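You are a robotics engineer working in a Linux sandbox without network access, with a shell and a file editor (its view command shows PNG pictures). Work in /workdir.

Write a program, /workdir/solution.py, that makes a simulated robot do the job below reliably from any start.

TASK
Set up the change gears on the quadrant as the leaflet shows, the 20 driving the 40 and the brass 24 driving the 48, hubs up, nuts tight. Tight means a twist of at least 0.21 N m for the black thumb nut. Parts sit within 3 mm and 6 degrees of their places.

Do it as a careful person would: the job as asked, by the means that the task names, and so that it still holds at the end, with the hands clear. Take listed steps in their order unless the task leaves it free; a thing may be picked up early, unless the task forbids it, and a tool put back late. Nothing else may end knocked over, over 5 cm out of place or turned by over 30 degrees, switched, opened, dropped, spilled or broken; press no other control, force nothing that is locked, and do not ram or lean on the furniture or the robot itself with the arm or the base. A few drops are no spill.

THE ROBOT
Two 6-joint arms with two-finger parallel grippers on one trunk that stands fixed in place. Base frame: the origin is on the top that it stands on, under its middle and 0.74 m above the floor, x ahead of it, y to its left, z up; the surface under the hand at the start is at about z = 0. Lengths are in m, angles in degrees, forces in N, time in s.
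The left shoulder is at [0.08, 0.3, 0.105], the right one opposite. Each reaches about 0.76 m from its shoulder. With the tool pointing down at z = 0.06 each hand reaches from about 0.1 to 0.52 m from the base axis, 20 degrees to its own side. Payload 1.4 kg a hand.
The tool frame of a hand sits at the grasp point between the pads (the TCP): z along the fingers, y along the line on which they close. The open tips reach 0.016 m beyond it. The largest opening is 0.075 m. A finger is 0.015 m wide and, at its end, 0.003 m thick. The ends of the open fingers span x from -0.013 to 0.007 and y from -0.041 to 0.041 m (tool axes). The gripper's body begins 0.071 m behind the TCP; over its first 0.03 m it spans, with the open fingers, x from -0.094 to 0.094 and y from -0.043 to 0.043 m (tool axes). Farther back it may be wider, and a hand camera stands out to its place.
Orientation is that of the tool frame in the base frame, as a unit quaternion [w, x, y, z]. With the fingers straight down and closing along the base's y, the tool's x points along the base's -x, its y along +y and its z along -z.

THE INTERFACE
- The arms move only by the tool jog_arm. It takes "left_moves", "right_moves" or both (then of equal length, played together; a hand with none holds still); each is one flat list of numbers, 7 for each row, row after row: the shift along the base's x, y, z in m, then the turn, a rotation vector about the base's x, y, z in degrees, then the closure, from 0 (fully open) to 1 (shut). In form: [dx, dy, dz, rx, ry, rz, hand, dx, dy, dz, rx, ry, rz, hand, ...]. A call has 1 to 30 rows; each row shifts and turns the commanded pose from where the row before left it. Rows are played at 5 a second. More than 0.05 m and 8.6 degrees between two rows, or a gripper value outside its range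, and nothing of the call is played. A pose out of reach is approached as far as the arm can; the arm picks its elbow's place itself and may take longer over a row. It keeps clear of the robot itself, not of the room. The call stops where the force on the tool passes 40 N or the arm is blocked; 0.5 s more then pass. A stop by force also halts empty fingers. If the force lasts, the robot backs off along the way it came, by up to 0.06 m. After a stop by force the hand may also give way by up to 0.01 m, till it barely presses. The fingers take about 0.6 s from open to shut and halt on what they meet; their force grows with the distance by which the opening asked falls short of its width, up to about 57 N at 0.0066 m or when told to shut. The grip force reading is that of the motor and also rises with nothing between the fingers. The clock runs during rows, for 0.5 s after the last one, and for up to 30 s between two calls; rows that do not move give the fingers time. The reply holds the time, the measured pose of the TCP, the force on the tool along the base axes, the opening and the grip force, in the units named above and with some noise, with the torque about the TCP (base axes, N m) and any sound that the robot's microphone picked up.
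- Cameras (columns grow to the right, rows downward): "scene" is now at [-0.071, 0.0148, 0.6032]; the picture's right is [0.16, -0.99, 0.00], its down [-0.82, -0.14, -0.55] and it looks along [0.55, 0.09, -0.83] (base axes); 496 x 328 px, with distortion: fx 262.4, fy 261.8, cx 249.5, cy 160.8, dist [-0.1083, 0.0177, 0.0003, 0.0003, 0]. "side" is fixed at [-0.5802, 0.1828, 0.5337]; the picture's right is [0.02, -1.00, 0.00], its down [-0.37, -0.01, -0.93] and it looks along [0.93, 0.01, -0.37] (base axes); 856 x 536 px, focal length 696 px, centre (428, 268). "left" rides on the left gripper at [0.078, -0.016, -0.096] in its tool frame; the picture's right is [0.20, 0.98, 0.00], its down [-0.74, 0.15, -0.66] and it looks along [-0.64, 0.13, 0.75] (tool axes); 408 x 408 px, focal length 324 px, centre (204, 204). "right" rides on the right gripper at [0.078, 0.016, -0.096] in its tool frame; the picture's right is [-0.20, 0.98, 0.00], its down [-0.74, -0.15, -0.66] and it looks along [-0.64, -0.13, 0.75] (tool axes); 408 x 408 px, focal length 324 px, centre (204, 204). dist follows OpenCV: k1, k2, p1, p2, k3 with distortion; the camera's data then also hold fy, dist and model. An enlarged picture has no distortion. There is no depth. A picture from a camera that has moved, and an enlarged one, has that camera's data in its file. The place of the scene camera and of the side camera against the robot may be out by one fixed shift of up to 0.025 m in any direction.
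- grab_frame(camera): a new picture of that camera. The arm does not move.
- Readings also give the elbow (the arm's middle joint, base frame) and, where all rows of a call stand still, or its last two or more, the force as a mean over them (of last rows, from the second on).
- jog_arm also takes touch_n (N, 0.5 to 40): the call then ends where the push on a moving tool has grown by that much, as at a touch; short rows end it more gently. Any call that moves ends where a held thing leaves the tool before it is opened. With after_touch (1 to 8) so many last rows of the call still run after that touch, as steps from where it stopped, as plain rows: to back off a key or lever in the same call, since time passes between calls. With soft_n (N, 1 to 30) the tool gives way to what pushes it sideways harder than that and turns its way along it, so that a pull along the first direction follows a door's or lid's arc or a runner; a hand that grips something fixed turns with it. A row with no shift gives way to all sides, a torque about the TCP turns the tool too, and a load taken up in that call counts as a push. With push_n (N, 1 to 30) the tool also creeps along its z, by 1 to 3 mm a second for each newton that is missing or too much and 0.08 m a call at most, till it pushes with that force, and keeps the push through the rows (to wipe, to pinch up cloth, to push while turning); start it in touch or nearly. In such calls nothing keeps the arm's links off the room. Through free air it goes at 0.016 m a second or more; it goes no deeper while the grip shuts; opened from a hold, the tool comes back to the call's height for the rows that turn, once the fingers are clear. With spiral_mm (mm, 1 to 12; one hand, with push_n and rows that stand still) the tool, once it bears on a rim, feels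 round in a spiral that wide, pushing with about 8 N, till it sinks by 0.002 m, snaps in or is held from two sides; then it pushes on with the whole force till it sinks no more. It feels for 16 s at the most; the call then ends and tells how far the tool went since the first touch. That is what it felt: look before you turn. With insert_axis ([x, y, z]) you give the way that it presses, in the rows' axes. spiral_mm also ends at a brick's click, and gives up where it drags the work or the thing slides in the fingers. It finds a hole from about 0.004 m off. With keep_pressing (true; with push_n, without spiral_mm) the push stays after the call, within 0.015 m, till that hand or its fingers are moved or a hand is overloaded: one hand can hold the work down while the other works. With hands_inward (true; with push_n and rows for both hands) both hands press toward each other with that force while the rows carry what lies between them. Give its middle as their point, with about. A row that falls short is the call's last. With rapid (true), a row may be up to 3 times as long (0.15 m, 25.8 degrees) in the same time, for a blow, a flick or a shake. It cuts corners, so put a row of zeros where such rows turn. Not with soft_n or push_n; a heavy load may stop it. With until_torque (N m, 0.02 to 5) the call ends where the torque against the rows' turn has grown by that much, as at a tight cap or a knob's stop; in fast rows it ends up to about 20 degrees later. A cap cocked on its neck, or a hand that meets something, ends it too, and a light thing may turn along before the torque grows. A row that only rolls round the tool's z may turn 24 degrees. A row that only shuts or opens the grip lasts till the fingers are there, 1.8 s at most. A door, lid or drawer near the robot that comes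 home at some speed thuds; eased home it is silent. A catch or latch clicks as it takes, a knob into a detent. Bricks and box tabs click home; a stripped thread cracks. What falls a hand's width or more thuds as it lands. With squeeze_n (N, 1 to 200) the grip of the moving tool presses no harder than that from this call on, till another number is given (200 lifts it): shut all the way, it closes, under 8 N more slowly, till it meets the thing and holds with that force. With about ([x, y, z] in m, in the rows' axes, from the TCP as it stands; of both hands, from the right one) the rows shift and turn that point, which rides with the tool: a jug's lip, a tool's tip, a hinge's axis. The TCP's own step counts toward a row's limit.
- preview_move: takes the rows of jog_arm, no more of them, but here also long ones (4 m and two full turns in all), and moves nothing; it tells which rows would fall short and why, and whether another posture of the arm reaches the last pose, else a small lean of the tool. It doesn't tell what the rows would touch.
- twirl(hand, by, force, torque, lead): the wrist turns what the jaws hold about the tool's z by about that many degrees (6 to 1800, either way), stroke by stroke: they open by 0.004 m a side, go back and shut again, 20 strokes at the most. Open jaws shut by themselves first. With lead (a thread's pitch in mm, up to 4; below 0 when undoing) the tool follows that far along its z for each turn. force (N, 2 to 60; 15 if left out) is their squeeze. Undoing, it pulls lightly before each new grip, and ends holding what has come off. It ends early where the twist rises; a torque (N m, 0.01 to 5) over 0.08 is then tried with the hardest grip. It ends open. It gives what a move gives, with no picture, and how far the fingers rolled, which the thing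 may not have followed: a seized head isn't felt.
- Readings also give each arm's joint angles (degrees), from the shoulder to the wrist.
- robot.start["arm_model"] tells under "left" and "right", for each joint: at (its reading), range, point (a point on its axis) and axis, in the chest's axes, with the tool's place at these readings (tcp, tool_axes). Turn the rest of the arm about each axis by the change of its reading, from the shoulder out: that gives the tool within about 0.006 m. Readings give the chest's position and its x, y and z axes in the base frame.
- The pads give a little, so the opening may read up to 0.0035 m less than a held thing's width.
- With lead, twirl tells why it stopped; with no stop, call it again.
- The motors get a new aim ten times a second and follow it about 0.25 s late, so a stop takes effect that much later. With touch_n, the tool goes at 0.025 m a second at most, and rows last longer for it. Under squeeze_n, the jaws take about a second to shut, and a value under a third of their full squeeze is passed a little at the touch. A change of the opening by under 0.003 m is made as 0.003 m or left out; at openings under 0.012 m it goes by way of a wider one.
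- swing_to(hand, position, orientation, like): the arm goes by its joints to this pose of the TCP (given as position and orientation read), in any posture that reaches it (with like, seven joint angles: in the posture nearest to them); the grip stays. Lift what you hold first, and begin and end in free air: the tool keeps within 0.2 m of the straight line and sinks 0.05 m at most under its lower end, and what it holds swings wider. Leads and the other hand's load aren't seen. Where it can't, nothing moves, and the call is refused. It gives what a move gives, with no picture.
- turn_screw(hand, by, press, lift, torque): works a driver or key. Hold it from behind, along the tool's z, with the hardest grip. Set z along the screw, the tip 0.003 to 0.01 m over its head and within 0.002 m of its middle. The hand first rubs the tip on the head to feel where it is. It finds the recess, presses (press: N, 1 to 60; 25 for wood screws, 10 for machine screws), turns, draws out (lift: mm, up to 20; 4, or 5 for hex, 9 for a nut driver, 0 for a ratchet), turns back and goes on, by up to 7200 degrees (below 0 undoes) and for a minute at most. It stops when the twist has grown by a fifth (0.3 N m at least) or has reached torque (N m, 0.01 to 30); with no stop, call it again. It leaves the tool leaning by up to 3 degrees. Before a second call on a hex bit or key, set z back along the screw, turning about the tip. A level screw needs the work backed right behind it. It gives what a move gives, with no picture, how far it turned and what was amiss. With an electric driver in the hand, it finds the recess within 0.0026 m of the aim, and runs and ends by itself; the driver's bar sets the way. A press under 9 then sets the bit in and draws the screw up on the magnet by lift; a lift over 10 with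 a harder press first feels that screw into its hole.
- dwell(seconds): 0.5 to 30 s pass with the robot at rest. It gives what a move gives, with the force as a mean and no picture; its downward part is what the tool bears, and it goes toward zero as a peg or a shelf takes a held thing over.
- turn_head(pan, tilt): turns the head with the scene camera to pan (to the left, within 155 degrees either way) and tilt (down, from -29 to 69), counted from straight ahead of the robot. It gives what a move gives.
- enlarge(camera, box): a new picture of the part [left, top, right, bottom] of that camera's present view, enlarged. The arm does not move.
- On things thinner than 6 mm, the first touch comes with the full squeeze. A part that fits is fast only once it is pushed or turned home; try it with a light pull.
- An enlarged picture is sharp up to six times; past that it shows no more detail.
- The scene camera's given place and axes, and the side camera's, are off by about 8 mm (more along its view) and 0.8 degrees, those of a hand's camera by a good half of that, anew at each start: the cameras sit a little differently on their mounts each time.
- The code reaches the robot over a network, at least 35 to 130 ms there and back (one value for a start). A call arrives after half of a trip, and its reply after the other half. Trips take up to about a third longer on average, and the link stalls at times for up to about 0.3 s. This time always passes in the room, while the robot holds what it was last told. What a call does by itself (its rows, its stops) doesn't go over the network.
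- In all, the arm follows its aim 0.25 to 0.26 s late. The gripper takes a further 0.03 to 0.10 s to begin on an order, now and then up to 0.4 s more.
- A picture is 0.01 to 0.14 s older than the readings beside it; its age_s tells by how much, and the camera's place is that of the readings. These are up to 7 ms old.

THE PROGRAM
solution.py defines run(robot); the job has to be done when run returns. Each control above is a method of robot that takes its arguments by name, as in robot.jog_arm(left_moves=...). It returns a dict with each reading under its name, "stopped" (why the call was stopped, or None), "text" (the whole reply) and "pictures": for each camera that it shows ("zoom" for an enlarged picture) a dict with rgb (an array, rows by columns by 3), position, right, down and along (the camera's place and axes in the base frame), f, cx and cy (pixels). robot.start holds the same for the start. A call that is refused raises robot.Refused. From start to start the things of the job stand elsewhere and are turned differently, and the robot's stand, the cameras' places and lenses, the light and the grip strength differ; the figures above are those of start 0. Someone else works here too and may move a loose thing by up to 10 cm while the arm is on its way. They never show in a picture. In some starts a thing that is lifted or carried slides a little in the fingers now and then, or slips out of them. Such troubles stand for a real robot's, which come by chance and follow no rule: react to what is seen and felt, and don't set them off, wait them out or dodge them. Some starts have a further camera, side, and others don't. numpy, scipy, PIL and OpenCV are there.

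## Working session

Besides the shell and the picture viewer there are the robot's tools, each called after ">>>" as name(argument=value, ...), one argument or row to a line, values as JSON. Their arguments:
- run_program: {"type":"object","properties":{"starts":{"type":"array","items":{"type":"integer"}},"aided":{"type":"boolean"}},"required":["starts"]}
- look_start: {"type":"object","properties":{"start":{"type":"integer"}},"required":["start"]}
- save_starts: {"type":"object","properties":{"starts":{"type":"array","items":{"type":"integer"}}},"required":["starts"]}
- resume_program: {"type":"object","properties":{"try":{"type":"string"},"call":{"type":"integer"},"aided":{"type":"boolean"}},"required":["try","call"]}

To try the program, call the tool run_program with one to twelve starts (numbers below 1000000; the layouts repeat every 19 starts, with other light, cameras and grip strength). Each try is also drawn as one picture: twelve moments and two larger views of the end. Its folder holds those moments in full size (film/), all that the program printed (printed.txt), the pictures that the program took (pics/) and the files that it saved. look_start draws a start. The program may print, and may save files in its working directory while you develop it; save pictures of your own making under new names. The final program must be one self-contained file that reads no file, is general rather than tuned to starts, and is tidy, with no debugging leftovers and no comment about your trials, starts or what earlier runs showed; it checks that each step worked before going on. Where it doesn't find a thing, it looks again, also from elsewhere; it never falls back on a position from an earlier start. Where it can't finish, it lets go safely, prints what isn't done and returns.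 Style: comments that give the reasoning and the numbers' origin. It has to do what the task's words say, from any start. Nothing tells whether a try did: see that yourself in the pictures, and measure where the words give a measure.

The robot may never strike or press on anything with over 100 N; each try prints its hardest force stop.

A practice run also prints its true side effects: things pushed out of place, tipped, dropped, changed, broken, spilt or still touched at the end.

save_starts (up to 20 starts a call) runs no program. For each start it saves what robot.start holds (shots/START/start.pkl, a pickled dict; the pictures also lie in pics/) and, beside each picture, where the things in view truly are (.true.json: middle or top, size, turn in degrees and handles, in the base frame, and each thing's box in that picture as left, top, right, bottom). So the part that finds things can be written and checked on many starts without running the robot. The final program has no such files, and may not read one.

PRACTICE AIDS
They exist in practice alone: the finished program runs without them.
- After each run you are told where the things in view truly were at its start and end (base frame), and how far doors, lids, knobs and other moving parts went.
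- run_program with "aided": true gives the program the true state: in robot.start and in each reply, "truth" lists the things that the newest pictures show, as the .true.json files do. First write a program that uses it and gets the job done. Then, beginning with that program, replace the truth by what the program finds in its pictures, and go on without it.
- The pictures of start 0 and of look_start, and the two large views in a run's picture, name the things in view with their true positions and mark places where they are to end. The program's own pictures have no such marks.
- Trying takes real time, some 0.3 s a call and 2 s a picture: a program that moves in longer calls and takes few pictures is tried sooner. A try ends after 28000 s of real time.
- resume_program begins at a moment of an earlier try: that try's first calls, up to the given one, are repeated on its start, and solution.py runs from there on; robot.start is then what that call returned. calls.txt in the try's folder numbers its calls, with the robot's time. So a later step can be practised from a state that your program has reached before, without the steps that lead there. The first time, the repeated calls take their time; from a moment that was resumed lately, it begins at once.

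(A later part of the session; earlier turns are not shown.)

```bash
cd /workdir; cat src/c_vision.py src/d_survey.py
```

```text
# ---------------------------------------------------------------------------
# Pictures
# ---------------------------------------------------------------------------

# Materials by log(red / green) and log(blue / green), counted from the green cloth of the same
# picture, which takes out the camera's colour cast. "warm" is wood, copper and brass.
MATERIALS = [("cloth", 0.03, 0.01), ("grey", 0.19, 0.15), ("grey", 0.25, 0.25),
             ("olive", 0.2, -0.08), ("olive", 0.16, -0.25), ("red", 0.95, -0.05), ("red", 0.68, 0.12),
             ("warm", 0.47, -0.15), ("warm", 0.62, -0.4), ("warm", 0.4, -0.6)]
DIRECTIONS = 12  # bins for the direction of an edge


class View:
    """A picture, and the pose T of its camera: x to the right, y down, z along the view."""

    def __init__(self, picture, T):
        self.rgb, self.f, self.T = picture["rgb"], picture["f"], T
        self.centre = np.array([picture["cx"], picture["cy"]]) - 0.5
        self.size = np.array(self.rgb.shape[1::-1])
        self.covered = np.zeros(self.rgb.shape[:2], np.uint8)
        # The square root gives edges in shadow as much weight as bright ones.
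        self.root = np.sqrt(self.rgb.astype(np.float32) + 4)
        self.others = ()  # things that may hide what is being fitted
        self.cache = {}

    @property
    def eye(self):
        return self.T[:3, 3]

    def pixels(self, points):
        X = apply(inv(self.T), points)
        return self.centre + self.f * X[..., :2] / np.maximum(X[..., 2:], 1)

    def ground(self, pixels, z):
        """The points at height z that the pixels show."""
        rays = np.insert((np.asarray(pixels) - self.centre) / self.f, 2, 1, -1) @ self.T[:3, :3].T
        return self.eye + rays * (z - self.eye[2]) / np.minimum(rays[..., 2:], -0.01)

    def mm_per_pixel(self, point):
        return max(apply(inv(self.T), point)[2], 30) / self.f

    def project(self, edges):
        """Pixels of edge points, and the directions across the edge there."""
        u = self.pixels(edges[:, :3])
        along = self.pixels(edges[:, :3] + 0.01 * edges[:, 3:]) - u
        return u, along[:, ::-1] * [1, -1] / (np.linalg.norm(along, axis=1, keepdims=True) + 1e-12)

    def paint(self, image, hulls, corner=(0, 0), value=1):
        for points in hulls:
            points = points[apply(inv(self.T), points)[:, 2] > 15]
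            if len(points) > 2:
                hull = cv2.convexHull(np.round(8 * (self.pixels(points) - corner)).astype(np.int32))
                cv2.fillConvexPoly(image, hull, value, shift=3)
        return image

    def cover(self, hulls):
        """Marks what stands in the way, with a rim of four pixels."""
        self.covered |= cv2.dilate(self.paint(np.zeros_like(self.covered), hulls), np.ones((9, 9)))

    def shows(self, pixels):
        x, y = np.clip(np.round(pixels), 0, self.size - 1).astype(int).T
        return ((pixels > 3) & (pixels < self.size - 4)).all(1) & (self.covered[y, x] == 0)

    def slopes(self, blur, scale=1.0):
        """Gradients of the three colours along x and y, in units of the picture's own grain."""
        if (blur, scale) not in self.cache:
            image = cv2.resize(self.root, None, fx=scale, fy=scale, interpolation=cv2.INTER_AREA)
            image = cv2.GaussianBlur(image, (0, 0), blur)
            g = np.dstack([cv2.Sobel(image, cv2.CV_32F, *order, ksize=1) / 2 for order in ((1, 0), (0, 1))])
            grain = np.percentile(np.linalg.norm(g[::3, ::3], axis=2), 35)
            self.cache[blur, scale] = g / max(grain, 0.02)
        return self.cache[blur, scale]

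    def across(self, pixels, normals, steps, blur=0.8):
        """Edge strength along the normals, averaged over three pixels of the edge's length."""
        g, total = self.slopes(blur), 0
        for k in (-1.5, 0, 1.5):
            start = pixels + k * normals[:, ::-1] * [-1, 1]
            at = (start[:, None] + normals[:, None] * steps[:, None]).astype(np.float32)
            for i in (0, 1):
                part = np.ascontiguousarray(g[..., 3 * i:3 * i + 3])
                total = total + cv2.remap(part, at, None, cv2.INTER_LINEAR) * normals[:, i, None, None]
        return np.linalg.norm(total, axis=2) / 3

    def edge_maps(self, scale):
        """For each direction, 0 to 1: how clearly an edge across it passes each pixel."""
        if scale not in self.cache:
            g = self.slopes(0.9, scale)
            G = [np.linalg.norm(g[..., :3] * np.float32(np.cos(a)) + g[..., 3:] * np.float32(np.sin(a)), axis=2)
                 for a in np.arange(DIRECTIONS) * np.pi / DIRECTIONS]
            G = [np.maximum(G[k] - G[k - DIRECTIONS // 2], 0) for k in range(DIRECTIONS)]
            self.cache[scale] = np.array([cv2.GaussianBlur(e / (e + 3), (0, 0), 0.7) for e in G])
        return self.cache[scale]

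    def chroma(self):
        L = np.log(cv2.GaussianBlur(self.rgb.astype(np.float32), (0, 0), 1.2) + 3)
        return L[..., [0, 2]] - L[..., 1:2]

    def material(self, name):
        """Where the picture shows that material. An eighth of the picture has to be cloth."""
        if "material" not in self.cache:
            chroma = self.chroma()
            lit = chroma[self.rgb[..., 1] > 25]
            chroma -= np.median(lit[lit[:, 0] <= np.percentile(lit[:, 0], 20)], 0) if len(lit) else 0
            self.cache["material"] = np.argmin([((chroma - np.float32(m[1:])) ** 2).sum(2) for m in MATERIALS], 0)
        return np.array([m[0] == name for m in MATERIALS], np.uint8)[self.cache["material"]]


def search(view, guesses, pivot, spread, grain):
    """Tries each guess (a set of edges) at every shift in the picture, in steps of grain mm.

    Returns the index of the best guess and its shift in the world.
    """
    mm = view.mm_per_pixel(pivot)
    scale = min(1.0, 2 ** (round(2 * np.log2(mm / grain)) / 2))
    reach = int(2.5 * spread * scale / mm) + 2
    pad = reach + 1
    maps = np.pad(view.edge_maps(scale), ((0, 0), (pad, pad), (pad, pad)))
    steps = np.arange(-reach, reach + 1) * mm / scale
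    penalty = 0.01 * (steps ** 2 + steps[:, None] ** 2) / (spread + grain) ** 2
    best = (-1.0, 0, np.zeros(3))
    for index, edges in enumerate(guesses):
        u, n = view.project(edges)
        seen = view.shows(u)
        bins = np.round(np.arctan2(n[:, 1], n[:, 0]) / np.pi * DIRECTIONS).astype(int) % DIRECTIONS
        corners = np.round((u[seen] + 0.5) * scale - 0.5).astype(int) + pad - reach
        total = sum(maps[k, y:y + len(steps), x:x + len(steps)] for k, (x, y) in zip(bins[seen], corners))
        score = total / (seen.sum() + 10) - penalty
        if score.max() > best[0]:
            y, x = np.unravel_index(score.argmax(), score.shape)
            best = (score.max(), index, view.T[:3, :2] @ steps[[x, y]])
    return best[1:]


class Fit:
    """Moves things, as one body, onto the edges in a picture.

    expected is where the body's frame T should be, and sigma its doubt (shift, then turn).
    The result is T, its covariance, and the share of the edges that the picture bears out.
    """

    def __init__(self, view, things, T, expected, sigma):
        local = [(thing, inv(T) @ thing.T) for thing in things]
        mm = view.mm_per_pixel(T[:3, 3])
        # Blur and chamfers leave the apparent size in doubt by about 0.15 mm, and with it the range.
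        # A seventh unknown, a false shift along the line of sight, takes that up.
        size = np.std(visible_edges(things, view.eye)[:, :3], 0).max() * 1.4
        sight = (T[:3, 3] - view.eye) * 0.15 / size
        prior = np.diag(1 / np.r_[sigma, 1.0] ** 2)
        x = np.r_[offset(expected, T), 0.0]
        H, self.share = prior, 0.0
        for window in (1.0, 0.8, 0.6, 0.45, 0.3, 0.3, 0.3):
            seeming = moved(expected, x[:3] + x[6] * sight, x[3:6])
            edges = visible_edges([Thing(t.shape, seeming @ L, t.turned) for t, L in local], view.eye, view.others)
            u, n = view.project(edges)
            seen = view.shows(u)
            if seen.sum() < 20:
                break
            P, u, n = edges[seen, :3], u[seen], n[seen]
            reach = max(window / mm, 1.5 + 1.5 * window)
            miss, weight = nearest_edges(view, u, n, reach)
            weight /= (1 + (miss / (0.35 * reach)) ** 2) ** 2
            normal = np.stack([((view.pixels(P + 0.01 * e) - u) * n).sum(1) / 0.01 for e in np.eye(3)], 1)
            J = np.c_[normal, np.cross(P - seeming[:3, 3], normal), normal @ sight]
            # Neighbouring points err together, so four of them count as one measurement.
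            Jw = J * (weight / 4 / (0.3 ** 2 + (0.05 / mm) ** 2))[:, None]
            H = Jw.T @ J + prior
            x += np.linalg.solve(H, Jw.T @ miss - prior @ x)
            self.share = weight.mean()
        self.T, self.covariance = moved(expected, x[:3], x[3:6]), np.linalg.inv(H)[:6, :6]
        self.seeming = moved(self.T, x[6] * sight)


def nearest_edges(view, pixels, normals, reach):
    """How far along its normal each pixel is from an edge, and how clear that edge is, 0 to 1."""
    steps = np.arange(-np.ceil(reach) - 1, np.ceil(reach) + 1.1, 0.5)
    g = view.across(pixels, normals, steps)
    peaks = g[:, 1:-1] * ((g[:, 1:-1] >= g[:, 2:]) & (g[:, 1:-1] > g[:, :-2]))
    i = (np.minimum(peaks, 10) * np.exp(-(steps[1:-1] / reach) ** 2)).argmax(1)
    k = np.arange(len(pixels))
    a, b, c = g[k, i], g[k, i + 1], g[k, i + 2]
    between = np.clip(0.25 * (a - c) / np.minimum(a - 2 * b + c, -1e-6), -0.5, 0.5)
    return steps[i + 1] + between, np.clip((peaks[k, i] - 1) / 3, 0, 1)


def locate(view, things, T, sigma, turns=(0.0,)):
    """Searches for a body whose frame is about T, at each of the turns about its axis, and fits it."""
    def body(frame):
        return [Thing(thing.shape, frame @ inv(T) @ thing.T, thing.turned) for thing in things]

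    def outline(frame):
        edges = visible_edges(body(frame), view.eye, view.others)
        return place_edges(inv(frame), edges[::len(edges) // 400 + 1])

    sight = T[:3, 3] - view.eye
    points = visible_edges(things, view.eye)[:, :3]
    size = np.linalg.norm(points - points.mean(0), axis=1).max()
    # Shifts across the view are all tried. Range and turns are tried in steps that halve each round.
    spread = max(sigma[:3])
    steps = 1.2 * np.array([np.linalg.norm(sight * sigma[:3]) / (sight @ sight), *sigma[3:]])
    frames = [T @ upright((0, 0, 0), turn) for turn in turns]
    expected = None
    while expected is None or size * steps.max() > 0.4:
        grain = max(0.3, spread / 15, size * steps.max() / 2.5)
        grid = list(itertools.product(*[(0, -step, step) if size * step > 0.8 * grain else (0,) for step in steps]))
        trials = [(moved(frame, sight * d, turn), edges) for frame, edges in zip(frames, map(outline, frames))
                  for d, *turn in grid]
        index, shift = search(view, [place_edges(*trial) for trial in trials], T[:3, 3], spread, grain)
        expected = frames[index // len(grid)] if expected is None else expected
        frames, spread, steps = [moved(trials[index][0], shift)], max(spread / 3, 1), steps * 0.6
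    return Fit(view, body(frames[0]), frames[0], expected, sigma)


def edge_strength(view, edges):
    """0 to 1 for each edge point; not a number where the picture does not show it."""
    u, n = view.project(edges)
    g = view.across(u, n, np.array([-1.0, 0, 1]) * max(0.7, 0.15 / view.mm_per_pixel(edges[0, :3]))).max(1)
    return np.where(view.shows(u), g / (g + 4), np.nan)



def key_scores(view, thing, others, yaws):
    """For each yaw, 0 to 1: how well the picture shows the thing's key or keyway there."""
    mm = view.mm_per_pixel(thing.place)
    plain, across = view.project(visible_edges([Thing(thing.shape, thing.T), *others], view.eye))
    tree = cKDTree(plain)
    frames = [thing.T @ upright((0, 0, 0), yaw - yaw_of(thing.T)) for yaw in yaws]
    marks = KEY if thing.shape is BUSH else KEYWAY
    edges = np.vstack([place_edges(T, marks) for T in frames])
    strength = edge_strength(view, edges)
    for other in (thing, *others):
        strength[other.hides(edges[:, :3], view.eye)] = np.nan
    # An edge that runs along one of the round edges would be there without the key, too.
    u, n = view.project(edges)
    distance, k = tree.query(u)
    strength[(distance * mm < 1.2) & (np.abs(((u - plain[k]) * across[k]).sum(1)) * mm < 0.5)
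             & (np.abs((n * across[k]).sum(1)) > 0.9)] = np.nan
    strength = strength.reshape(len(yaws), -1)
    scores = np.nansum(strength, 1) / (np.isfinite(strength).sum(1) + 0.25 * len(marks))
    if thing.shape is BUSH:
        return scores
    # The notch also differs in colour from the face round it. Closing wipes out a printed number's strokes.
    notch = [(x, y, 20) for x in (10.4, 11.1, 11.8) for y in (-2, -1, 0, 1, 2)]
    u = view.pixels(np.array([apply(T, notch) for T in frames])).astype(np.float32)
    wiped = cv2.morphologyEx(cv2.GaussianBlur(view.root, (0, 0), 0.7), cv2.MORPH_CLOSE, np.ones((int(1 / mm) + 1,) * 2))
    colours = cv2.remap(wiped, u, None, cv2.INTER_LINEAR)
    contrast = np.median(np.linalg.norm(colours - np.median(colours, (0, 1)), axis=2), 1)
    return scores * np.sqrt(ndimage.maximum_filter1d(contrast, len(yaws) // 15 | 1, mode="wrap") / contrast.max())


def key_yaw(view, thing, others=()):
    """The direction of the key or keyway, if the picture leaves no doubt. A gear's lies under a tooth."""
    yaws = yaw_of(thing.T) + np.linspace(0, 2 * np.pi, thing.shape.teeth or 240, endpoint=False)
    scores = key_scores(view, thing, others, yaws)
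    best = yaws[scores.argmax()]
    rival = scores[np.abs(wrap(yaws - best)) > 25 * DEG].max()
    # A key is measured well only while its outer face is turned to the camera.
    towards = np.arctan2(*(view.eye - thing.place)[1::-1])
    if thing.shape is BUSH and (abs(wrap(best - towards)) > 75 * DEG or scores.max() < 0.35):
        return None
    return best if scores.max() > max(0.15, 1.35 * rival) else None
# ---------------------------------------------------------------------------
# Finding things on the table by their outline against the cloth
# ---------------------------------------------------------------------------

def quadrant_things(T):
    return [Thing(PLATE, T, True)] + [Thing(STUD, T @ upright(place)) for place in STUDS.values()]


def stitch(whole, tiles, zoom):
    """One large picture from enlarged tiles, which all share the axes of the whole one."""
    f, centre = whole["f"] * zoom, np.array([whole["cx"], whole["cy"]]) * zoom
    size = tuple(int(side * zoom) for side in whole["rgb"].shape[1::-1])
    rgb = np.zeros((size[1], size[0], 3), np.uint8)
    for tile in (whole, *tiles):
        scale = f / tile["f"]
        x, y = centre - 0.5 - scale * (np.array([tile["cx"], tile["cy"]]) - 0.5)
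        cv2.warpAffine(tile["rgb"], np.array([[scale, 0, x], [0, scale, y]]), size, rgb,
                       cv2.INTER_LINEAR, cv2.BORDER_TRANSPARENT)
    return dict(whole, rgb=rgb, f=f, cx=centre[0], cy=centre[1])


def from_above(view, image, z=0.0, step=4.0):
    """The image laid onto the level z, and the points that its pixels stand for."""
    x, y = np.meshgrid(np.arange(-200, 1000, step), np.arange(-700, 900, step), indexing="ij")
    points = np.dstack([x, y, z + 0 * x])
    return cv2.remap(image, view.pixels(points).astype(np.float32), None, cv2.INTER_NEAREST), points


def largest_patch(mask):
    labels, count = ndimage.label(mask)
    return labels == 1 + np.bincount(labels.ravel(), minlength=count + 2)[1:].argmax()


def find_quadrant(view):
    """The plate is the only large olive patch that lies within the cloth."""
    cloth, points = from_above(view, view.material("cloth"), COLLAR_Z)
    olive = from_above(view, view.material("olive"), COLLAR_Z)[0]
    olive = largest_patch(ndimage.binary_opening(olive & ndimage.binary_fill_holes(cloth), iterations=2))
    if olive.sum() < 100:
        return None
    # The plate's middle is 15 mm from the middle stud, in a direction that is not known yet.
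    T = upright(points[olive].mean(0))
    T = locate(view, quadrant_things(T), T, np.array([20, 20, 3, 0.01, 0.01, 0.05]), np.arange(0, 360, 5) * DEG).T
    for _ in range(2):
        fit = locate(view, quadrant_things(T), T, np.array([12, 12, 18, 0.014, 0.014, 0.05]))
        T = fit.T
    return fit


def find_leaflet(view):
    """The leaflet's lower edge has bright paper behind it, and cloth before it and past both ends."""
    cloth, points = from_above(view, view.material("cloth").astype(np.float32))
    light = from_above(view, view.rgb[..., 1].astype(np.float32))[0]
    paper = (1 - cloth) * (light > 1.15 * np.median(light[cloth > 0]))
    x, y = np.mgrid[-240:241:4, -240:241:4]
    best = (0.0, None)
    for yaw in np.arange(-90, 90, 1.5) * DEG:
        behind, along = x * np.cos(yaw) + y * np.sin(yaw), np.abs(y * np.cos(yaw) - x * np.sin(yaw))
        within = along < LEAFLET_WIDTH / 2
        bands = [(paper, within & (behind > 0) & (behind < 16)), (cloth, within & (behind < 0) & (behind > -12)),
                 (cloth, ~within & (along < LEAFLET_WIDTH / 2 + 24) & (behind > 0) & (behind < 12))]
        score = sum(cv2.filter2D(image, -1, np.float32(band / band.sum())) for image, band in bands) / 3
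        if score.max() > best[0]:
            best = (score.max(), upright(points.reshape(-1, 3)[score.argmax()], yaw))
    return [Thing(LEAFLET, best[1])] if best[0] > 0.7 else []


def find_table(view):
    """The corners of the cloth's outline."""
    cloth, points = from_above(view, view.material("cloth"))
    cloth = points[largest_patch(ndimage.binary_opening(cloth, iterations=3))]
    return cv2.approxPolyDP(cv2.convexHull(cloth[:, :2].astype(np.float32)), 8, True)[:, 0]


def match_outline(view, thing, reach):
    """Slides the thing's outline over the picture, by up to reach pixels.

    The score is 1 where its material fills the outline and a 4 mm band round it has none.
    Returns the best places with their scores.
    """
    name = thing.shape.colour
    if name not in view.cache:
        view.cache[name] = (view.material(name) - np.float32(0.5)) * (view.covered == 0)
    hulls = thing.hulls()
    u = view.pixels(np.vstack(hulls))
    band = int(np.ceil(4 / view.mm_per_pixel(thing.place)))
    corner = np.floor(u.min(0)).astype(int) - band - 1
    size = np.ceil(u.max(0)).astype(int) + band + 2 - corner
    if size.max() > view.size.max():
        return []
    inside = view.paint(np.zeros(size[::-1], np.uint8), hulls, corner)
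    ring = cv2.dilate(inside, cv2.getStructuringElement(cv2.MORPH_ELLIPSE, (2 * band + 1,) * 2)) - inside
    window = cv2.warpAffine(view.cache[name], np.c_[np.eye(2), reach - corner], tuple(size + 2 * reach),
                            flags=cv2.INTER_NEAREST)
    score = cv2.matchTemplate(window, np.float32(inside / inside.sum() - ring / ring.sum()), cv2.TM_CCORR)
    middle = thing.place + UP * thing.shape.height / 2
    found = []
    for y, x in np.argwhere((score > 0.25) & (score >= ndimage.maximum_filter(score, 3 * band))):
        shift = view.ground(view.pixels(middle) + (x - reach, y - reach), middle[2]) - middle
        found.append((float(score[y, x]), Thing(thing.shape, moved(thing.T, shift))))
    return sorted(found, key=lambda pair: -pair[0])[:4]


def sightings(view, shape, wanted, z=0.0, yaws=(0.0,)):
    """Scored things of that shape, best first, from wherever wanted(place) holds."""
    # Over a step of 7 degrees the outline changes little.
    step = int(0.12 * view.f)
    mask = view.material(shape.colour) * (view.covered == 0)
    found = []
    for x, y in itertools.product(*[range(step // 2, side, step) for side in view.size]):
        place = view.ground((x, y), z + shape.height / 2) * [1, 1, 0] + UP * z
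        near = mask[max(y - step, 0):y + step, max(x - step, 0):x + step]
        if near.sum() < 30 or not wanted(place, 2 * step * view.mm_per_pixel(place)):
            continue
        for yaw in yaws:
            for _, thing in match_outline(view, Thing(shape, upright(place, yaw)), step // 2 + 2):
                found += match_outline(view, thing, step // 6)[:1]
    return sorted([pair for pair in found if wanted(pair[1].place, 0)], key=lambda pair: -pair[0])


def find_strip(view, wanted):
    """The washers hide part of its wood, so it scores less than other things."""
    found = sightings(view, STRIP, wanted, yaws=np.arange(0, 180, 10) * DEG)
    if not found or found[0][0] < 0.4:
        return None
    turned = [Thing(STRIP, moved(found[0][1].T, turn=UP * angle * DEG)) for angle in range(-6, 7, 2)]
    return max((pair for strip in turned for pair in match_outline(view, strip, 12)), key=lambda pair: pair[0])[1]


def shade_fits(view, thing):
    """Nuts and washers are alike in size and hue, but a washer is lighter than the cloth and a nut is not."""
    if thing.shape not in (NUT, WASHER):
        return True
    inside = view.paint(np.zeros_like(view.covered), thing.hulls())
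    around = cv2.dilate(inside, np.ones((25, 25))) & view.material("cloth")
    light = around.any() and np.median(view.rgb[inside > 0]) > 1.2 * np.median(view.rgb[around > 0])
    return light == (thing.shape is WASHER)
```

```bash
cd /workdir; cat src/e_arm.py src/f_bench.py
```

```text
# ---------------------------------------------------------------------------
# The arms
# ---------------------------------------------------------------------------

FULL_OPENING = 75.0
# Friction leaves each joint about this far behind its command, as measured in small steps.
SLACK = np.radians([0.2, 0.35, 0.2, 0.2, 0.2, 0.25])
# Doubt about the six joint zeros, the place of the arm's base, and the camera's seat on the hand.
ERROR_SIGMA = np.r_[np.full(6, 1.5 * DEG), 15, 15, 3, 3.5, 3.5, 4.5, np.full(3, 0.4 * DEG)]

# Balls (x, y, z, radius) that fill the hand, in the tool's frame; a finger's y is from its face.
FINGER_BALLS = np.array([(x, y, z, radius) for xs, y, z, radius in [
    ((3.5, -4), 1.3, 10.2, 2.3), ((3, -5, -12), 2.2, 3, 3), ((2, -8, -18), 3, -6, 4), ((1, -12, -25), 4, -17, 5.5),
    ((-1, -18, -36), 7, -31, 8.5), ((-4, -25, -48), 10, -46, 12), ((-8, -40, -72), 12, -60, 16)] for x in xs])
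BODY_BALLS = np.array([(x, y, -80, 22) for x in (-74, -44, -14) for y in (-24, 0, 24)]
                      + [(-44, 0, z, 32) for z in (-115, -145, -175)] + [(25, 0, -100, 14), (55, 0, -100, 14)])


class Arm:
    """One arm. Its postures q are the joint angles as read, which errors turns into true poses."""

    def __init__(self, robot, side):
        self.robot, self.side = robot, side
        sign = 1 if side == "left" else -1
        self.origin = np.array([60.0, 300.0 * sign, 105.1])
        axes = np.array([[0.2028 * sign, 0.9792, 0], [-0.7386, 0.1527 * sign, -0.6566], [-0.6429, 0.1335 * sign, 0.7542]])
        self.given_mount = pose(Rotation.from_matrix(axes.T).as_matrix(), (78.1, -16.4 * sign, -97))
        self.errors = np.zeros(15)
        self.trim = np.eye(4)  # takes out what errors leave over, near where the camera last measured it
        self.sights = []  # (posture or None for the own fingers, known pose, its pose before the camera, weight)
        self.lag = np.zeros(6)  # where in its slack each joint stands
        self.closure, self.held = 0.0, None  # held is a Thing in the tool's frame
        self.read(robot.start)

    def read(self, reply):
        w, x, y, z = reply[self.side + "_orientation"]
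        place = 1000 * np.array(reply[self.side + "_position"]) - self.origin
        self.q = joints(pose(Rotation.from_quat([x, y, z, w]).as_matrix(), place))
        self.opening = 1000 * reply[self.side + "_opening"]
        self.reply = reply

    # -- the model ----------------------------------------------------------

    def tool(self, q=None, errors=None):
        q, errors = self.q if q is None else q, self.errors if errors is None else errors
        return self.trim @ moved(links(q + errors[:6])[3], self.origin + errors[6:9])

    def mount(self, errors=None):
        errors = self.errors if errors is None else errors
        return moved(self.given_mount, errors[9:12], errors[12:])

    def posture(self, T):
        return joints(moved(inv(self.trim) @ T, -self.origin - self.errors[6:9])) - self.errors[:6]

    def true_up(self, view, found, true):
        """Corrects the arm's idea of itself, and the view, so that what was found lies where it truly is."""
        self.trim, view.T = true @ inv(found) @ self.trim, true @ inv(found) @ view.T

    def heading(self, place):
        return np.arctan2(place[1] - self.origin[1], place[0] - self.origin[0])

    def grips(self, shape):
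        """The pads give, so the opening reads up to 3.5 mm less than the width."""
        return shape.width - 5 < self.opening < shape.width + 4.5

    def in_hand(self, T=None):
        """The held thing in the world."""
        return Thing(self.held.shape, (self.tool() if T is None else T) @ self.held.T, self.held.turned)

    def balls(self, q, opening, held=None):
        """Balls that fill the arm, its hand and what it holds."""
        elbow, end, wrist, T = links(q + self.errors[:6])
        hand = [BODY_BALLS, [(*apply(self.mount(), (0, 0, -12)), 19)]]
        hand += [(FINGER_BALLS + (0, opening / 2, 0, 0)) * (1, side, 1, 1) for side in (-1, 1)]
        if held:
            hand += [np.insert(apply(held.T, circle(held.shape.radius - 4, 4)[::5, :3]), 3, 4, axis=1)]
        hand = np.vstack(hand)
        arm = [(*apply(wrist, (-45, 0, 0)), 36), (*end, 45), (*(2 * end + elbow) / 3, 45),
               (*(end + 2 * elbow) / 3, 50), (*elbow, 55), (*elbow * 0.6, 42)]
        balls = np.vstack([np.c_[apply(T, hand[:, :3]), hand[:, 3]], arm])
        return np.c_[apply(self.trim, balls[:, :3] + self.origin + self.errors[6:9]), balls[:, 3]]

    def learn(self, known, view, fit, own=False):
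        """Fits errors to all sights so far. known is the true pose of what fit found in view."""
        turn = np.kron(np.eye(2), view.T[:3, :3].T)
        # Play in the gears adds about 0.4 mm and 0.1 degrees that no fixed error explains.
        doubt = turn @ fit.covariance @ turn.T + np.diag(np.repeat([0.2 if own else 0.4, 0.1 * DEG], 3) ** 2)
        self.sights.append((None if own else self.q, known, inv(view.T) @ fit.T, np.linalg.cholesky(np.linalg.inv(doubt)).T))

        def misses(x):
            rows = [x]
            for q, T, seen, weight in self.sights:
                camera = self.mount(x * ERROR_SIGMA)
                miss = weight @ offset(seen, inv(camera if q is None else self.tool(q, x * ERROR_SIGMA) @ camera) @ T)
                rows.append(miss / (1 + miss @ miss / 25) ** 0.4)  # a wrong sight counts for little
            return np.concatenate(rows)

        self.errors = least_squares(misses, self.errors / ERROR_SIGMA, method="lm").x * ERROR_SIGMA

    # -- seeing -------------------------------------------------------------

    def finger_hulls(self):
        return [np.array(finger(FINGER_BACK + FINGER_FRONT + FINGER_ROOT, side, self.opening)) for side in (-1, 1)]

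    def look(self, points=None):
        """A view from the hand with the fingers covered, enlarged to the points if there are any."""
        T = self.tool() @ self.mount()
        if points is None:
            picture = self.robot.grab_frame(camera=self.side)["pictures"][self.side]
        else:
            picture = zoom_in(self.robot, self.side, View(self.robot.start["pictures"][self.side], T), points)
        view = View(picture, T)
        view.cover([apply(self.tool(), hull) for hull in self.finger_hulls()])
        return view

    def study_fingers(self):
        """Finds the camera's seat on the hand from the outline of the fingers."""
        view = View(self.robot.grab_frame(camera=self.side)["pictures"][self.side], self.mount())
        outline = [line(*finger(FINGER_BACK[::-1] + FINGER_FRONT, side, self.opening)) for side in (-1, 1)]
        sigma = np.array([6, 6, 6, 0.005, 0.005, 0.005])
        fit = locate(view, [Thing(Shape("fingers", marks=outline), np.eye(4), True)], np.eye(4), sigma)
        if fit.share > 0.3:
            self.learn(np.eye(4), view, fit, own=True)

    # -- moving -------------------------------------------------------------

    def play(self, postures, **options):
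        """One call with a row for each posture. Rows add up, so they are counted from where the arm is."""
        poses = [links(q)[3] for q in (self.q, *postures)]
        rows = [np.r_[offset(A, B) * np.repeat([0.001, 1 / DEG], 3), self.closure] for A, B in zip(poses, poses[1:])]
        self.read(self.robot.jog_arm(**{self.side + "_moves": np.concatenate(rows).tolist()}, **options))
        self.lag = np.clip(self.lag + postures[-1] - self.q, -SLACK, SLACK)
        if self.reply["stopped"]:
            self.lag[:] = 0
            if "until_torque" not in options:
                raise Trouble(f"the {self.side} arm {self.reply['stopped']}")

    def follow(self, postures, pace=30.0):
        """Goes through the postures, starting and ending gently, at up to pace mm a row."""
        path = np.array([self.q, *postures])
        # A radian of each joint counts as the lever with which it moves the hand.
        length = np.r_[0, np.cumsum(np.linalg.norm(np.diff(path, axis=0) * [750, 750, 520, 330, 280, 260], axis=1) + 1e-6)]
        count = int(1.5 * length[-1] / pace) + 1
        t = np.linspace(0, 1, count + 1)[1:]
        steps = np.array([np.interp(length[-1] * t * t * (3 - 2 * t), length, angles) for angles in path.T]).T
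        for first in range(0, count, 30):
            self.play(steps[first:first + 30])

    def settle(self, T, within=0.6, tries=6):
        """Small steps until the tool is read at T. A joint that turns back first has its slack taken up."""
        for _ in range(tries):
            miss = offset(self.tool(), T)
            if np.linalg.norm(miss * [1, 1, 1, 50, 50, 50]) < within:
                break
            step = self.posture(T) - self.q
            worth = np.abs(step) > 0.15 * DEG
            self.follow([self.q + 0.8 * step + 0.5 * worth * (np.sign(step) * SLACK - self.lag)])

    def line_to(self, *corners, pace=10.0):
        """Takes the tool along straight lines through the poses."""
        postures = []
        for start, end in zip((self.tool(), *corners), corners):
            way = offset(start, end)
            count = int(np.linalg.norm(way * [1, 1, 1, 100, 100, 100]) / 8) + 1
            postures += [self.posture(moved(start, *np.split(way * (k + 1) / count, 2))) for k in range(count)]
        self.follow(postures, pace)

    def press_down(self, depth):
        """Goes down by depth, or until it is held up. Returns how much of the way is left."""
        # The shoulder's slack has to be taken up first; past that the arm pushes with about 0.4 N a mm.
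        slack = 2 * SLACK[1] * apart(self.tool()[:3, 3], self.origin)
        goal, behind = self.tool()[2, 3] - depth, 0.0
        while behind < slack + 6 and (left := self.tool()[2, 3] - goal) > 0.5:
            step = min(left + 1.5, 5)
            self.line_to(moved(self.tool(), -step * UP), pace=4)
            behind += step - (left - self.tool()[2, 3] + goal)
        if behind > slack:  # takes the push off again
            self.line_to(moved(self.tool(), (behind - slack) * UP), pace=4)
        return self.tool()[2, 3] - goal

    def turn_about(self, point, angle):
        self.line_to(upright(point, angle) @ inv(upright(point)) @ self.tool(), pace=6)

    def wiggle(self, point, radius, angle):
        """Bears down a little, and takes the point twice round a small circle while turning to and fro."""
        start, t = inv(upright(point)) @ self.tool(), np.linspace(0, 2 * np.pi, 25)[1:]
        swell = np.minimum(1, np.minimum(t, 2 * np.pi - t) / 0.6)
        shifts = np.c_[radius * np.cos(2 * t), radius * np.sin(2 * t), -4 + 0 * t] * swell[:, None]
        self.play([self.posture(upright(point + shift, angle * np.sin(a)) @ start) for shift, a in zip(shifts, t)])

    def twist(self):
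        """The clockwise torque in N m that the motors put on what is held, their friction included."""
        return self.reply[self.side + "_wrist_torque"][2]

    def set_fingers(self, opening, **options):
        self.closure = float(np.clip(1 - opening / FULL_OPENING, 0, 1))
        self.play([self.q] * 3, **options)


def zoom_in(robot, camera, view, points):
    """An enlarged picture of the points. view gives the camera's lens and its present pose."""
    u = view.pixels(points)
    # Past six times an enlarged picture shows no more detail.
    size = view.size * np.clip((np.ptp(u, axis=0) / view.size).max(), 1 / 6, 1)
    corner = np.clip((u.min(0) + u.max(0) - size) / 2, 0, view.size - size)
    return robot.enlarge(camera=camera, box=[int(v) for v in (*corner, *(corner + size))])["pictures"]["zoom"]


class Obstacles:
    """Things as solids that reach down to the table."""

    def __init__(self, things):
        solids = [(inv(thing.T @ solid[0]), solid[1:]) for thing in things for solid in thing.shape.solids]
        self.frames, self.sizes = (np.array(column) for column in zip(*solids))

    def gaps(self, balls):
        """For each solid, its distance from the nearest ball."""
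        p = balls[:, :3] @ self.frames[:, :3, :3].transpose(0, 2, 1) + self.frames[:, None, :3, 3]
        side = np.abs(p[..., :2]) - self.sizes[:, None, :2]
        beside = np.linalg.norm(np.maximum(side, 0), axis=2) + np.minimum(side.max(2), 0) - self.sizes[:, None, 2]
        above = p[..., 2] - self.sizes[:, None, 4]
        gap = np.hypot(np.maximum(beside, 0), np.maximum(above, 0)) + np.minimum(np.maximum(beside, above), 0)
        return (gap - balls[:, 3]).min(1)
# ---------------------------------------------------------------------------
# The bench: what stands where, and how the arms get about
# ---------------------------------------------------------------------------

STOCK = {GEAR_48: 1, GEAR_40: 1, GEAR_32: 1, GEAR_24: 1, GEAR_20: 1, BUSH: 3, SPACER: 2, NUT: 3, WASHER: 3}
PARKED = {"left": np.radians([85, 0, 80, 80, 0, 0]), "right": np.radians([8, -18, 90, 80, 0, 0])}
HEAD_TURNS = [(12, 57), (-25, 62), (45, 57)]  # pan, tilt; the first takes in the whole bench


def given_pose(picture):
    axes = np.array([picture["right"], picture["down"], picture["along"]])
    return pose(Rotation.from_matrix(axes.T).as_matrix(), 1000 * np.array(picture["position"]))


def around(thing, margin):
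    points = np.vstack(thing.hulls())
    return np.vstack([points + margin * step for step in (*np.eye(3), *-np.eye(3))])


class Bench:
    """The world's frame is the base frame as the head sees it, set so that the quadrant stands upright."""

    def __init__(self, robot):
        self.robot = robot
        self.left, self.right = Arm(robot, "left"), Arm(robot, "right")
        self.quadrant = self.table = self.strip = None
        self.head_error = np.eye(4)
        self.furniture, self.loose = [], []
        self.stacks = {stud: [] for stud in STUDS}

    def assembly(self):
        return quadrant_things(self.quadrant) + [part for stack in self.stacks.values() for part in stack]

    def robot_things(self, arms):
        """The mast, the arms' feet, and the given arms as posts."""
        shift = self.left.errors[6:9] * (1, 1, 0)
        things = [Thing(MAST, upright(shift))] + [Thing(ARM_FOOT, upright(shift + (60, y, 0))) for y in (-300, 300)]
        for arm in arms:
            slabs = [(upright((x, y, 0)), 0, 0, r, z - r, z + r) for x, y, z, r in arm.balls(arm.q, arm.opening) if r > 8]
            things.append(Thing(Shape("arm", slabs=slabs), np.eye(4)))
        return things

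    def obstacles(self, arm, without=(), also=()):
        things = self.assembly() + self.furniture + self.loose + [self.strip] * bool(self.strip) + list(also)
        things += self.robot_things([self.right if arm is self.left else self.left])
        return Obstacles([thing for thing in things if thing not in without])

    def on_table(self, place, margin=0.0):
        return cv2.pointPolygonTest(self.table, (float(place[0]), float(place[1])), True) > margin

    # -- travelling ---------------------------------------------------------

    def travel(self, arm, T, margin=14.0):
        """Takes the tool to T by the first way that keeps the margin, else by the clearest."""
        if apart(T[:3, 3], arm.tool()[:3, 3]) > 130:
            arm.trim = np.eye(4)
        obstacles = self.obstacles(arm, also=[Thing(LAYER, np.eye(4))])

        def gaps(q):
            return obstacles.gaps(arm.balls(q, arm.opening, arm.held))

        def raised(q, angle):
            return q - np.radians([0, angle, 0, 0, 0, 0])

        def tucked(q):
            return np.r_[q[0], np.radians([-12, 80, 80, 0]), q[5]]

        start, goal = arm.q, arm.posture(T)
        # What an end of the way is close to may stay that close.
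        wanted = np.minimum(margin, np.minimum(gaps(start), gaps(goal)) - 1)
        ways = [[], [raised(start, 6), raised(goal, 6)], [raised(start, 14), raised(goal, 14)]]
        ways += [[raised(start, a), *middle, raised(goal, b)]
                 for middle in ([tucked(start), tucked(goal)], [tucked((start + goal) / 2)], [tucked(start)], [tucked(goal)])
                 for a, b in ((8, 8), (0, 8), (8, 0), (0, 0))]
        best = (-np.inf, None)
        for way in ways:
            path = [start, *way, goal]
            spare = min((gaps(a + (b - a) * t) - wanted).min() for a, b in zip(path, path[1:])
                        for t in np.linspace(0, 1, 2 + int(np.abs(b - a).max() / (2 * DEG))))
            best = max(best, (spare, path[1:]), key=lambda pair: pair[0])
            if spare >= 0:
                break
        if best[0] < -margin / 2:
            raise Trouble(f"the {arm.side} arm has no clear way")
        arm.follow(best[1])

    def park(self, arm):
        """The left arm leaves the head's view. The right one only draws in, as a wall may be beside it."""
        self.travel(arm, arm.tool(PARKED[arm.side]))

    # -- the view from the head ---------------------------------------------

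    def head_view(self, pan, tilt):
        self.robot.turn_head(pan=pan, tilt=tilt)
        h, w = self.robot.start["pictures"]["scene"]["rgb"].shape[:2]
        boxes = [(0, 0, w, h)] + [(x, y, x + 0.3 * w, y + 0.3 * h)
                                  for y in np.linspace(0, 0.7 * h, 4) for x in np.linspace(0, 0.7 * w, 4)]
        whole, *tiles = [self.robot.enlarge(camera="scene", box=[int(v) for v in box])["pictures"]["zoom"] for box in boxes]
        return View(stitch(whole, tiles, 3.2), self.head_error @ given_pose(whole))

    def get_bearings(self):
        """Finds the quadrant, the leaflet, the walls and the parts."""
        # Nothing is known yet, so the left hand rises before it swings aside.
        risen = self.left.q - np.radians([0, 14, 0, 0, 0, 0])
        self.left.follow([risen, np.r_[risen[0], PARKED["left"][1:]], PARKED["left"]])
        for pan, tilt in HEAD_TURNS:
            view = self.head_view(pan, tilt)
            fit = find_quadrant(view)
            if fit and fit.share > 0.4:
                break
        else:
            raise Trouble("the quadrant was not found")
        self.quadrant = upright((*fit.T[:2, 3], COLLAR_Z), yaw_of(fit.T))
        self.head_error = self.quadrant @ inv(fit.T)
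        view.T = self.head_error @ view.T
        self.table = find_table(view)
        self.furniture = find_leaflet(view)
        # A wall may rise behind any long edge of the cloth on the far side.
        for a, b in zip(self.table, np.roll(self.table, -1, 0)):
            outwards = np.arctan2(a[0] - b[0], b[1] - a[1])
            if apart(a, b) > 150 and abs(outwards) < 70 * DEG:
                self.furniture.append(Thing(WALL, upright((*a, 0), outwards)))
        self.take_stock(view)

    def take_stock(self, view, afresh=True):
        """Enters the loose things in view; if afresh, in place of those known so far."""
        solid = self.assembly() + self.robot_things([self.left, self.right] if afresh else [])
        for thing in solid + [thing for thing in self.furniture if thing.shape is LEAFLET]:
            view.cover(thing.hulls())

        def on_cloth(place, give):
            return self.on_table(place, 15 - give) and place[0] < 850

        def on_strip(place, give):
            return self.strip and (np.abs(apply(inv(self.strip.T), place)[:2]) < np.array([60, 10]) + give).all()

        if afresh:
            self.loose = []
            self.strip = find_strip(view, on_cloth) or self.strip
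        found = [(score + 1, thing) for score, thing in sightings(view, WASHER, on_strip, PEG_SEAT) if score > 0.6]
        for shape in STOCK:
            found += [pair for pair in sightings(view, shape, on_cloth) if pair[0] > 0.55 and shade_fits(view, pair[1])]
        in_use = self.assembly() + [arm.held for arm in (self.left, self.right) if arm.held]
        for _, thing in sorted(found, key=lambda pair: -pair[0]):
            if (sum(known.shape is thing.shape for known in self.loose + in_use) < STOCK[thing.shape]
                    and all(apart(thing.place, known.place) > thing.shape.radius + known.shape.radius - 6 for known in self.loose)
                    and (thing.place[2] > 0 or not on_strip(thing.place, 15))):
                thing.surveyed = afresh
                self.loose.append(thing)

    # -- the view from the hands --------------------------------------------

    def viewpoints(self, arm, point, distance, turns, pitches, margin):
        """Clear tool poses from which the camera sees the point from that distance, past the fingers."""
        # That is 30 degrees from the fingers' direction, in the upper half of the picture.
        spot = arm.mount()[:3, 3] * (1, 0.3, 1) + distance * np.array([-np.sin(30 * DEG), 0, np.cos(30 * DEG)])
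        obstacles = self.obstacles(arm, also=[Thing(LAYER, np.eye(4))])
        for turn, pitch in itertools.product(turns, pitches):
            R = hand_axes(arm.heading(point) + turn, pitch * DEG)
            q = arm.posture(pose(R, point - R @ spot))
            if joint_margin(q) > 4 * DEG and obstacles.gaps(arm.balls(q, arm.opening)).min() > margin:
                yield arm.tool(q)

    def sight_assembly(self, arm, shift_doubt, turn_doubt, stud="B", hidden=()):
        """Fits the quadrant and its parts in the hand's view. Returns the view, the stud's frame and the fit."""
        things = self.assembly()
        view = arm.look(np.vstack([around(thing, 6 + 2 * shift_doubt) for thing in things[1:]]))
        for thing in hidden:
            view.cover(thing.hulls())
        T = self.quadrant @ upright(STUDS[stud])
        return view, T, locate(view, things, T, np.repeat([shift_doubt, turn_doubt], 3))

    def calibrate(self, arm):
        """Learns where the hand truly is, from views of the quadrant in very different postures."""
        middle = self.quadrant[:3, 3] + 20 * UP
        arm.set_fingers(FULL_OPENING)
        good = 0
        for turn, pitches in ((0, (25, 35, 45, 55, 65)), (-35, (25, 40, 55)), (-80, (15, 30)), (-45, (55, 45, 65)),
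                              (0, (55, 65, 45)), (45, (55, 45, 65)), (80, (15, 30)), (35, (15, 25, 40))):
            # Until two views are in, the hand may be some centimetres from where it is thought to be.
            margin, doubts = (35, (25, 2.5 * DEG)) if good == 0 else (30, (10, 1.5 * DEG)) if good < 3 else (20, (6, DEG))
            post = next((T for distance in (270, 310, 360) for T in
                         self.viewpoints(arm, middle, distance, [turn * DEG], pitches, margin)), None)
            if post is None:
                continue
            self.travel(arm, post, margin)
            arm.study_fingers()
            view, T, fit = self.sight_assembly(arm, *doubts)
            if fit.share > 0.35:
                arm.learn(T, view, fit)
                good += 1
        if good < 2:
            raise Trouble(f"the {arm.side} hand's camera did not find the quadrant")
```

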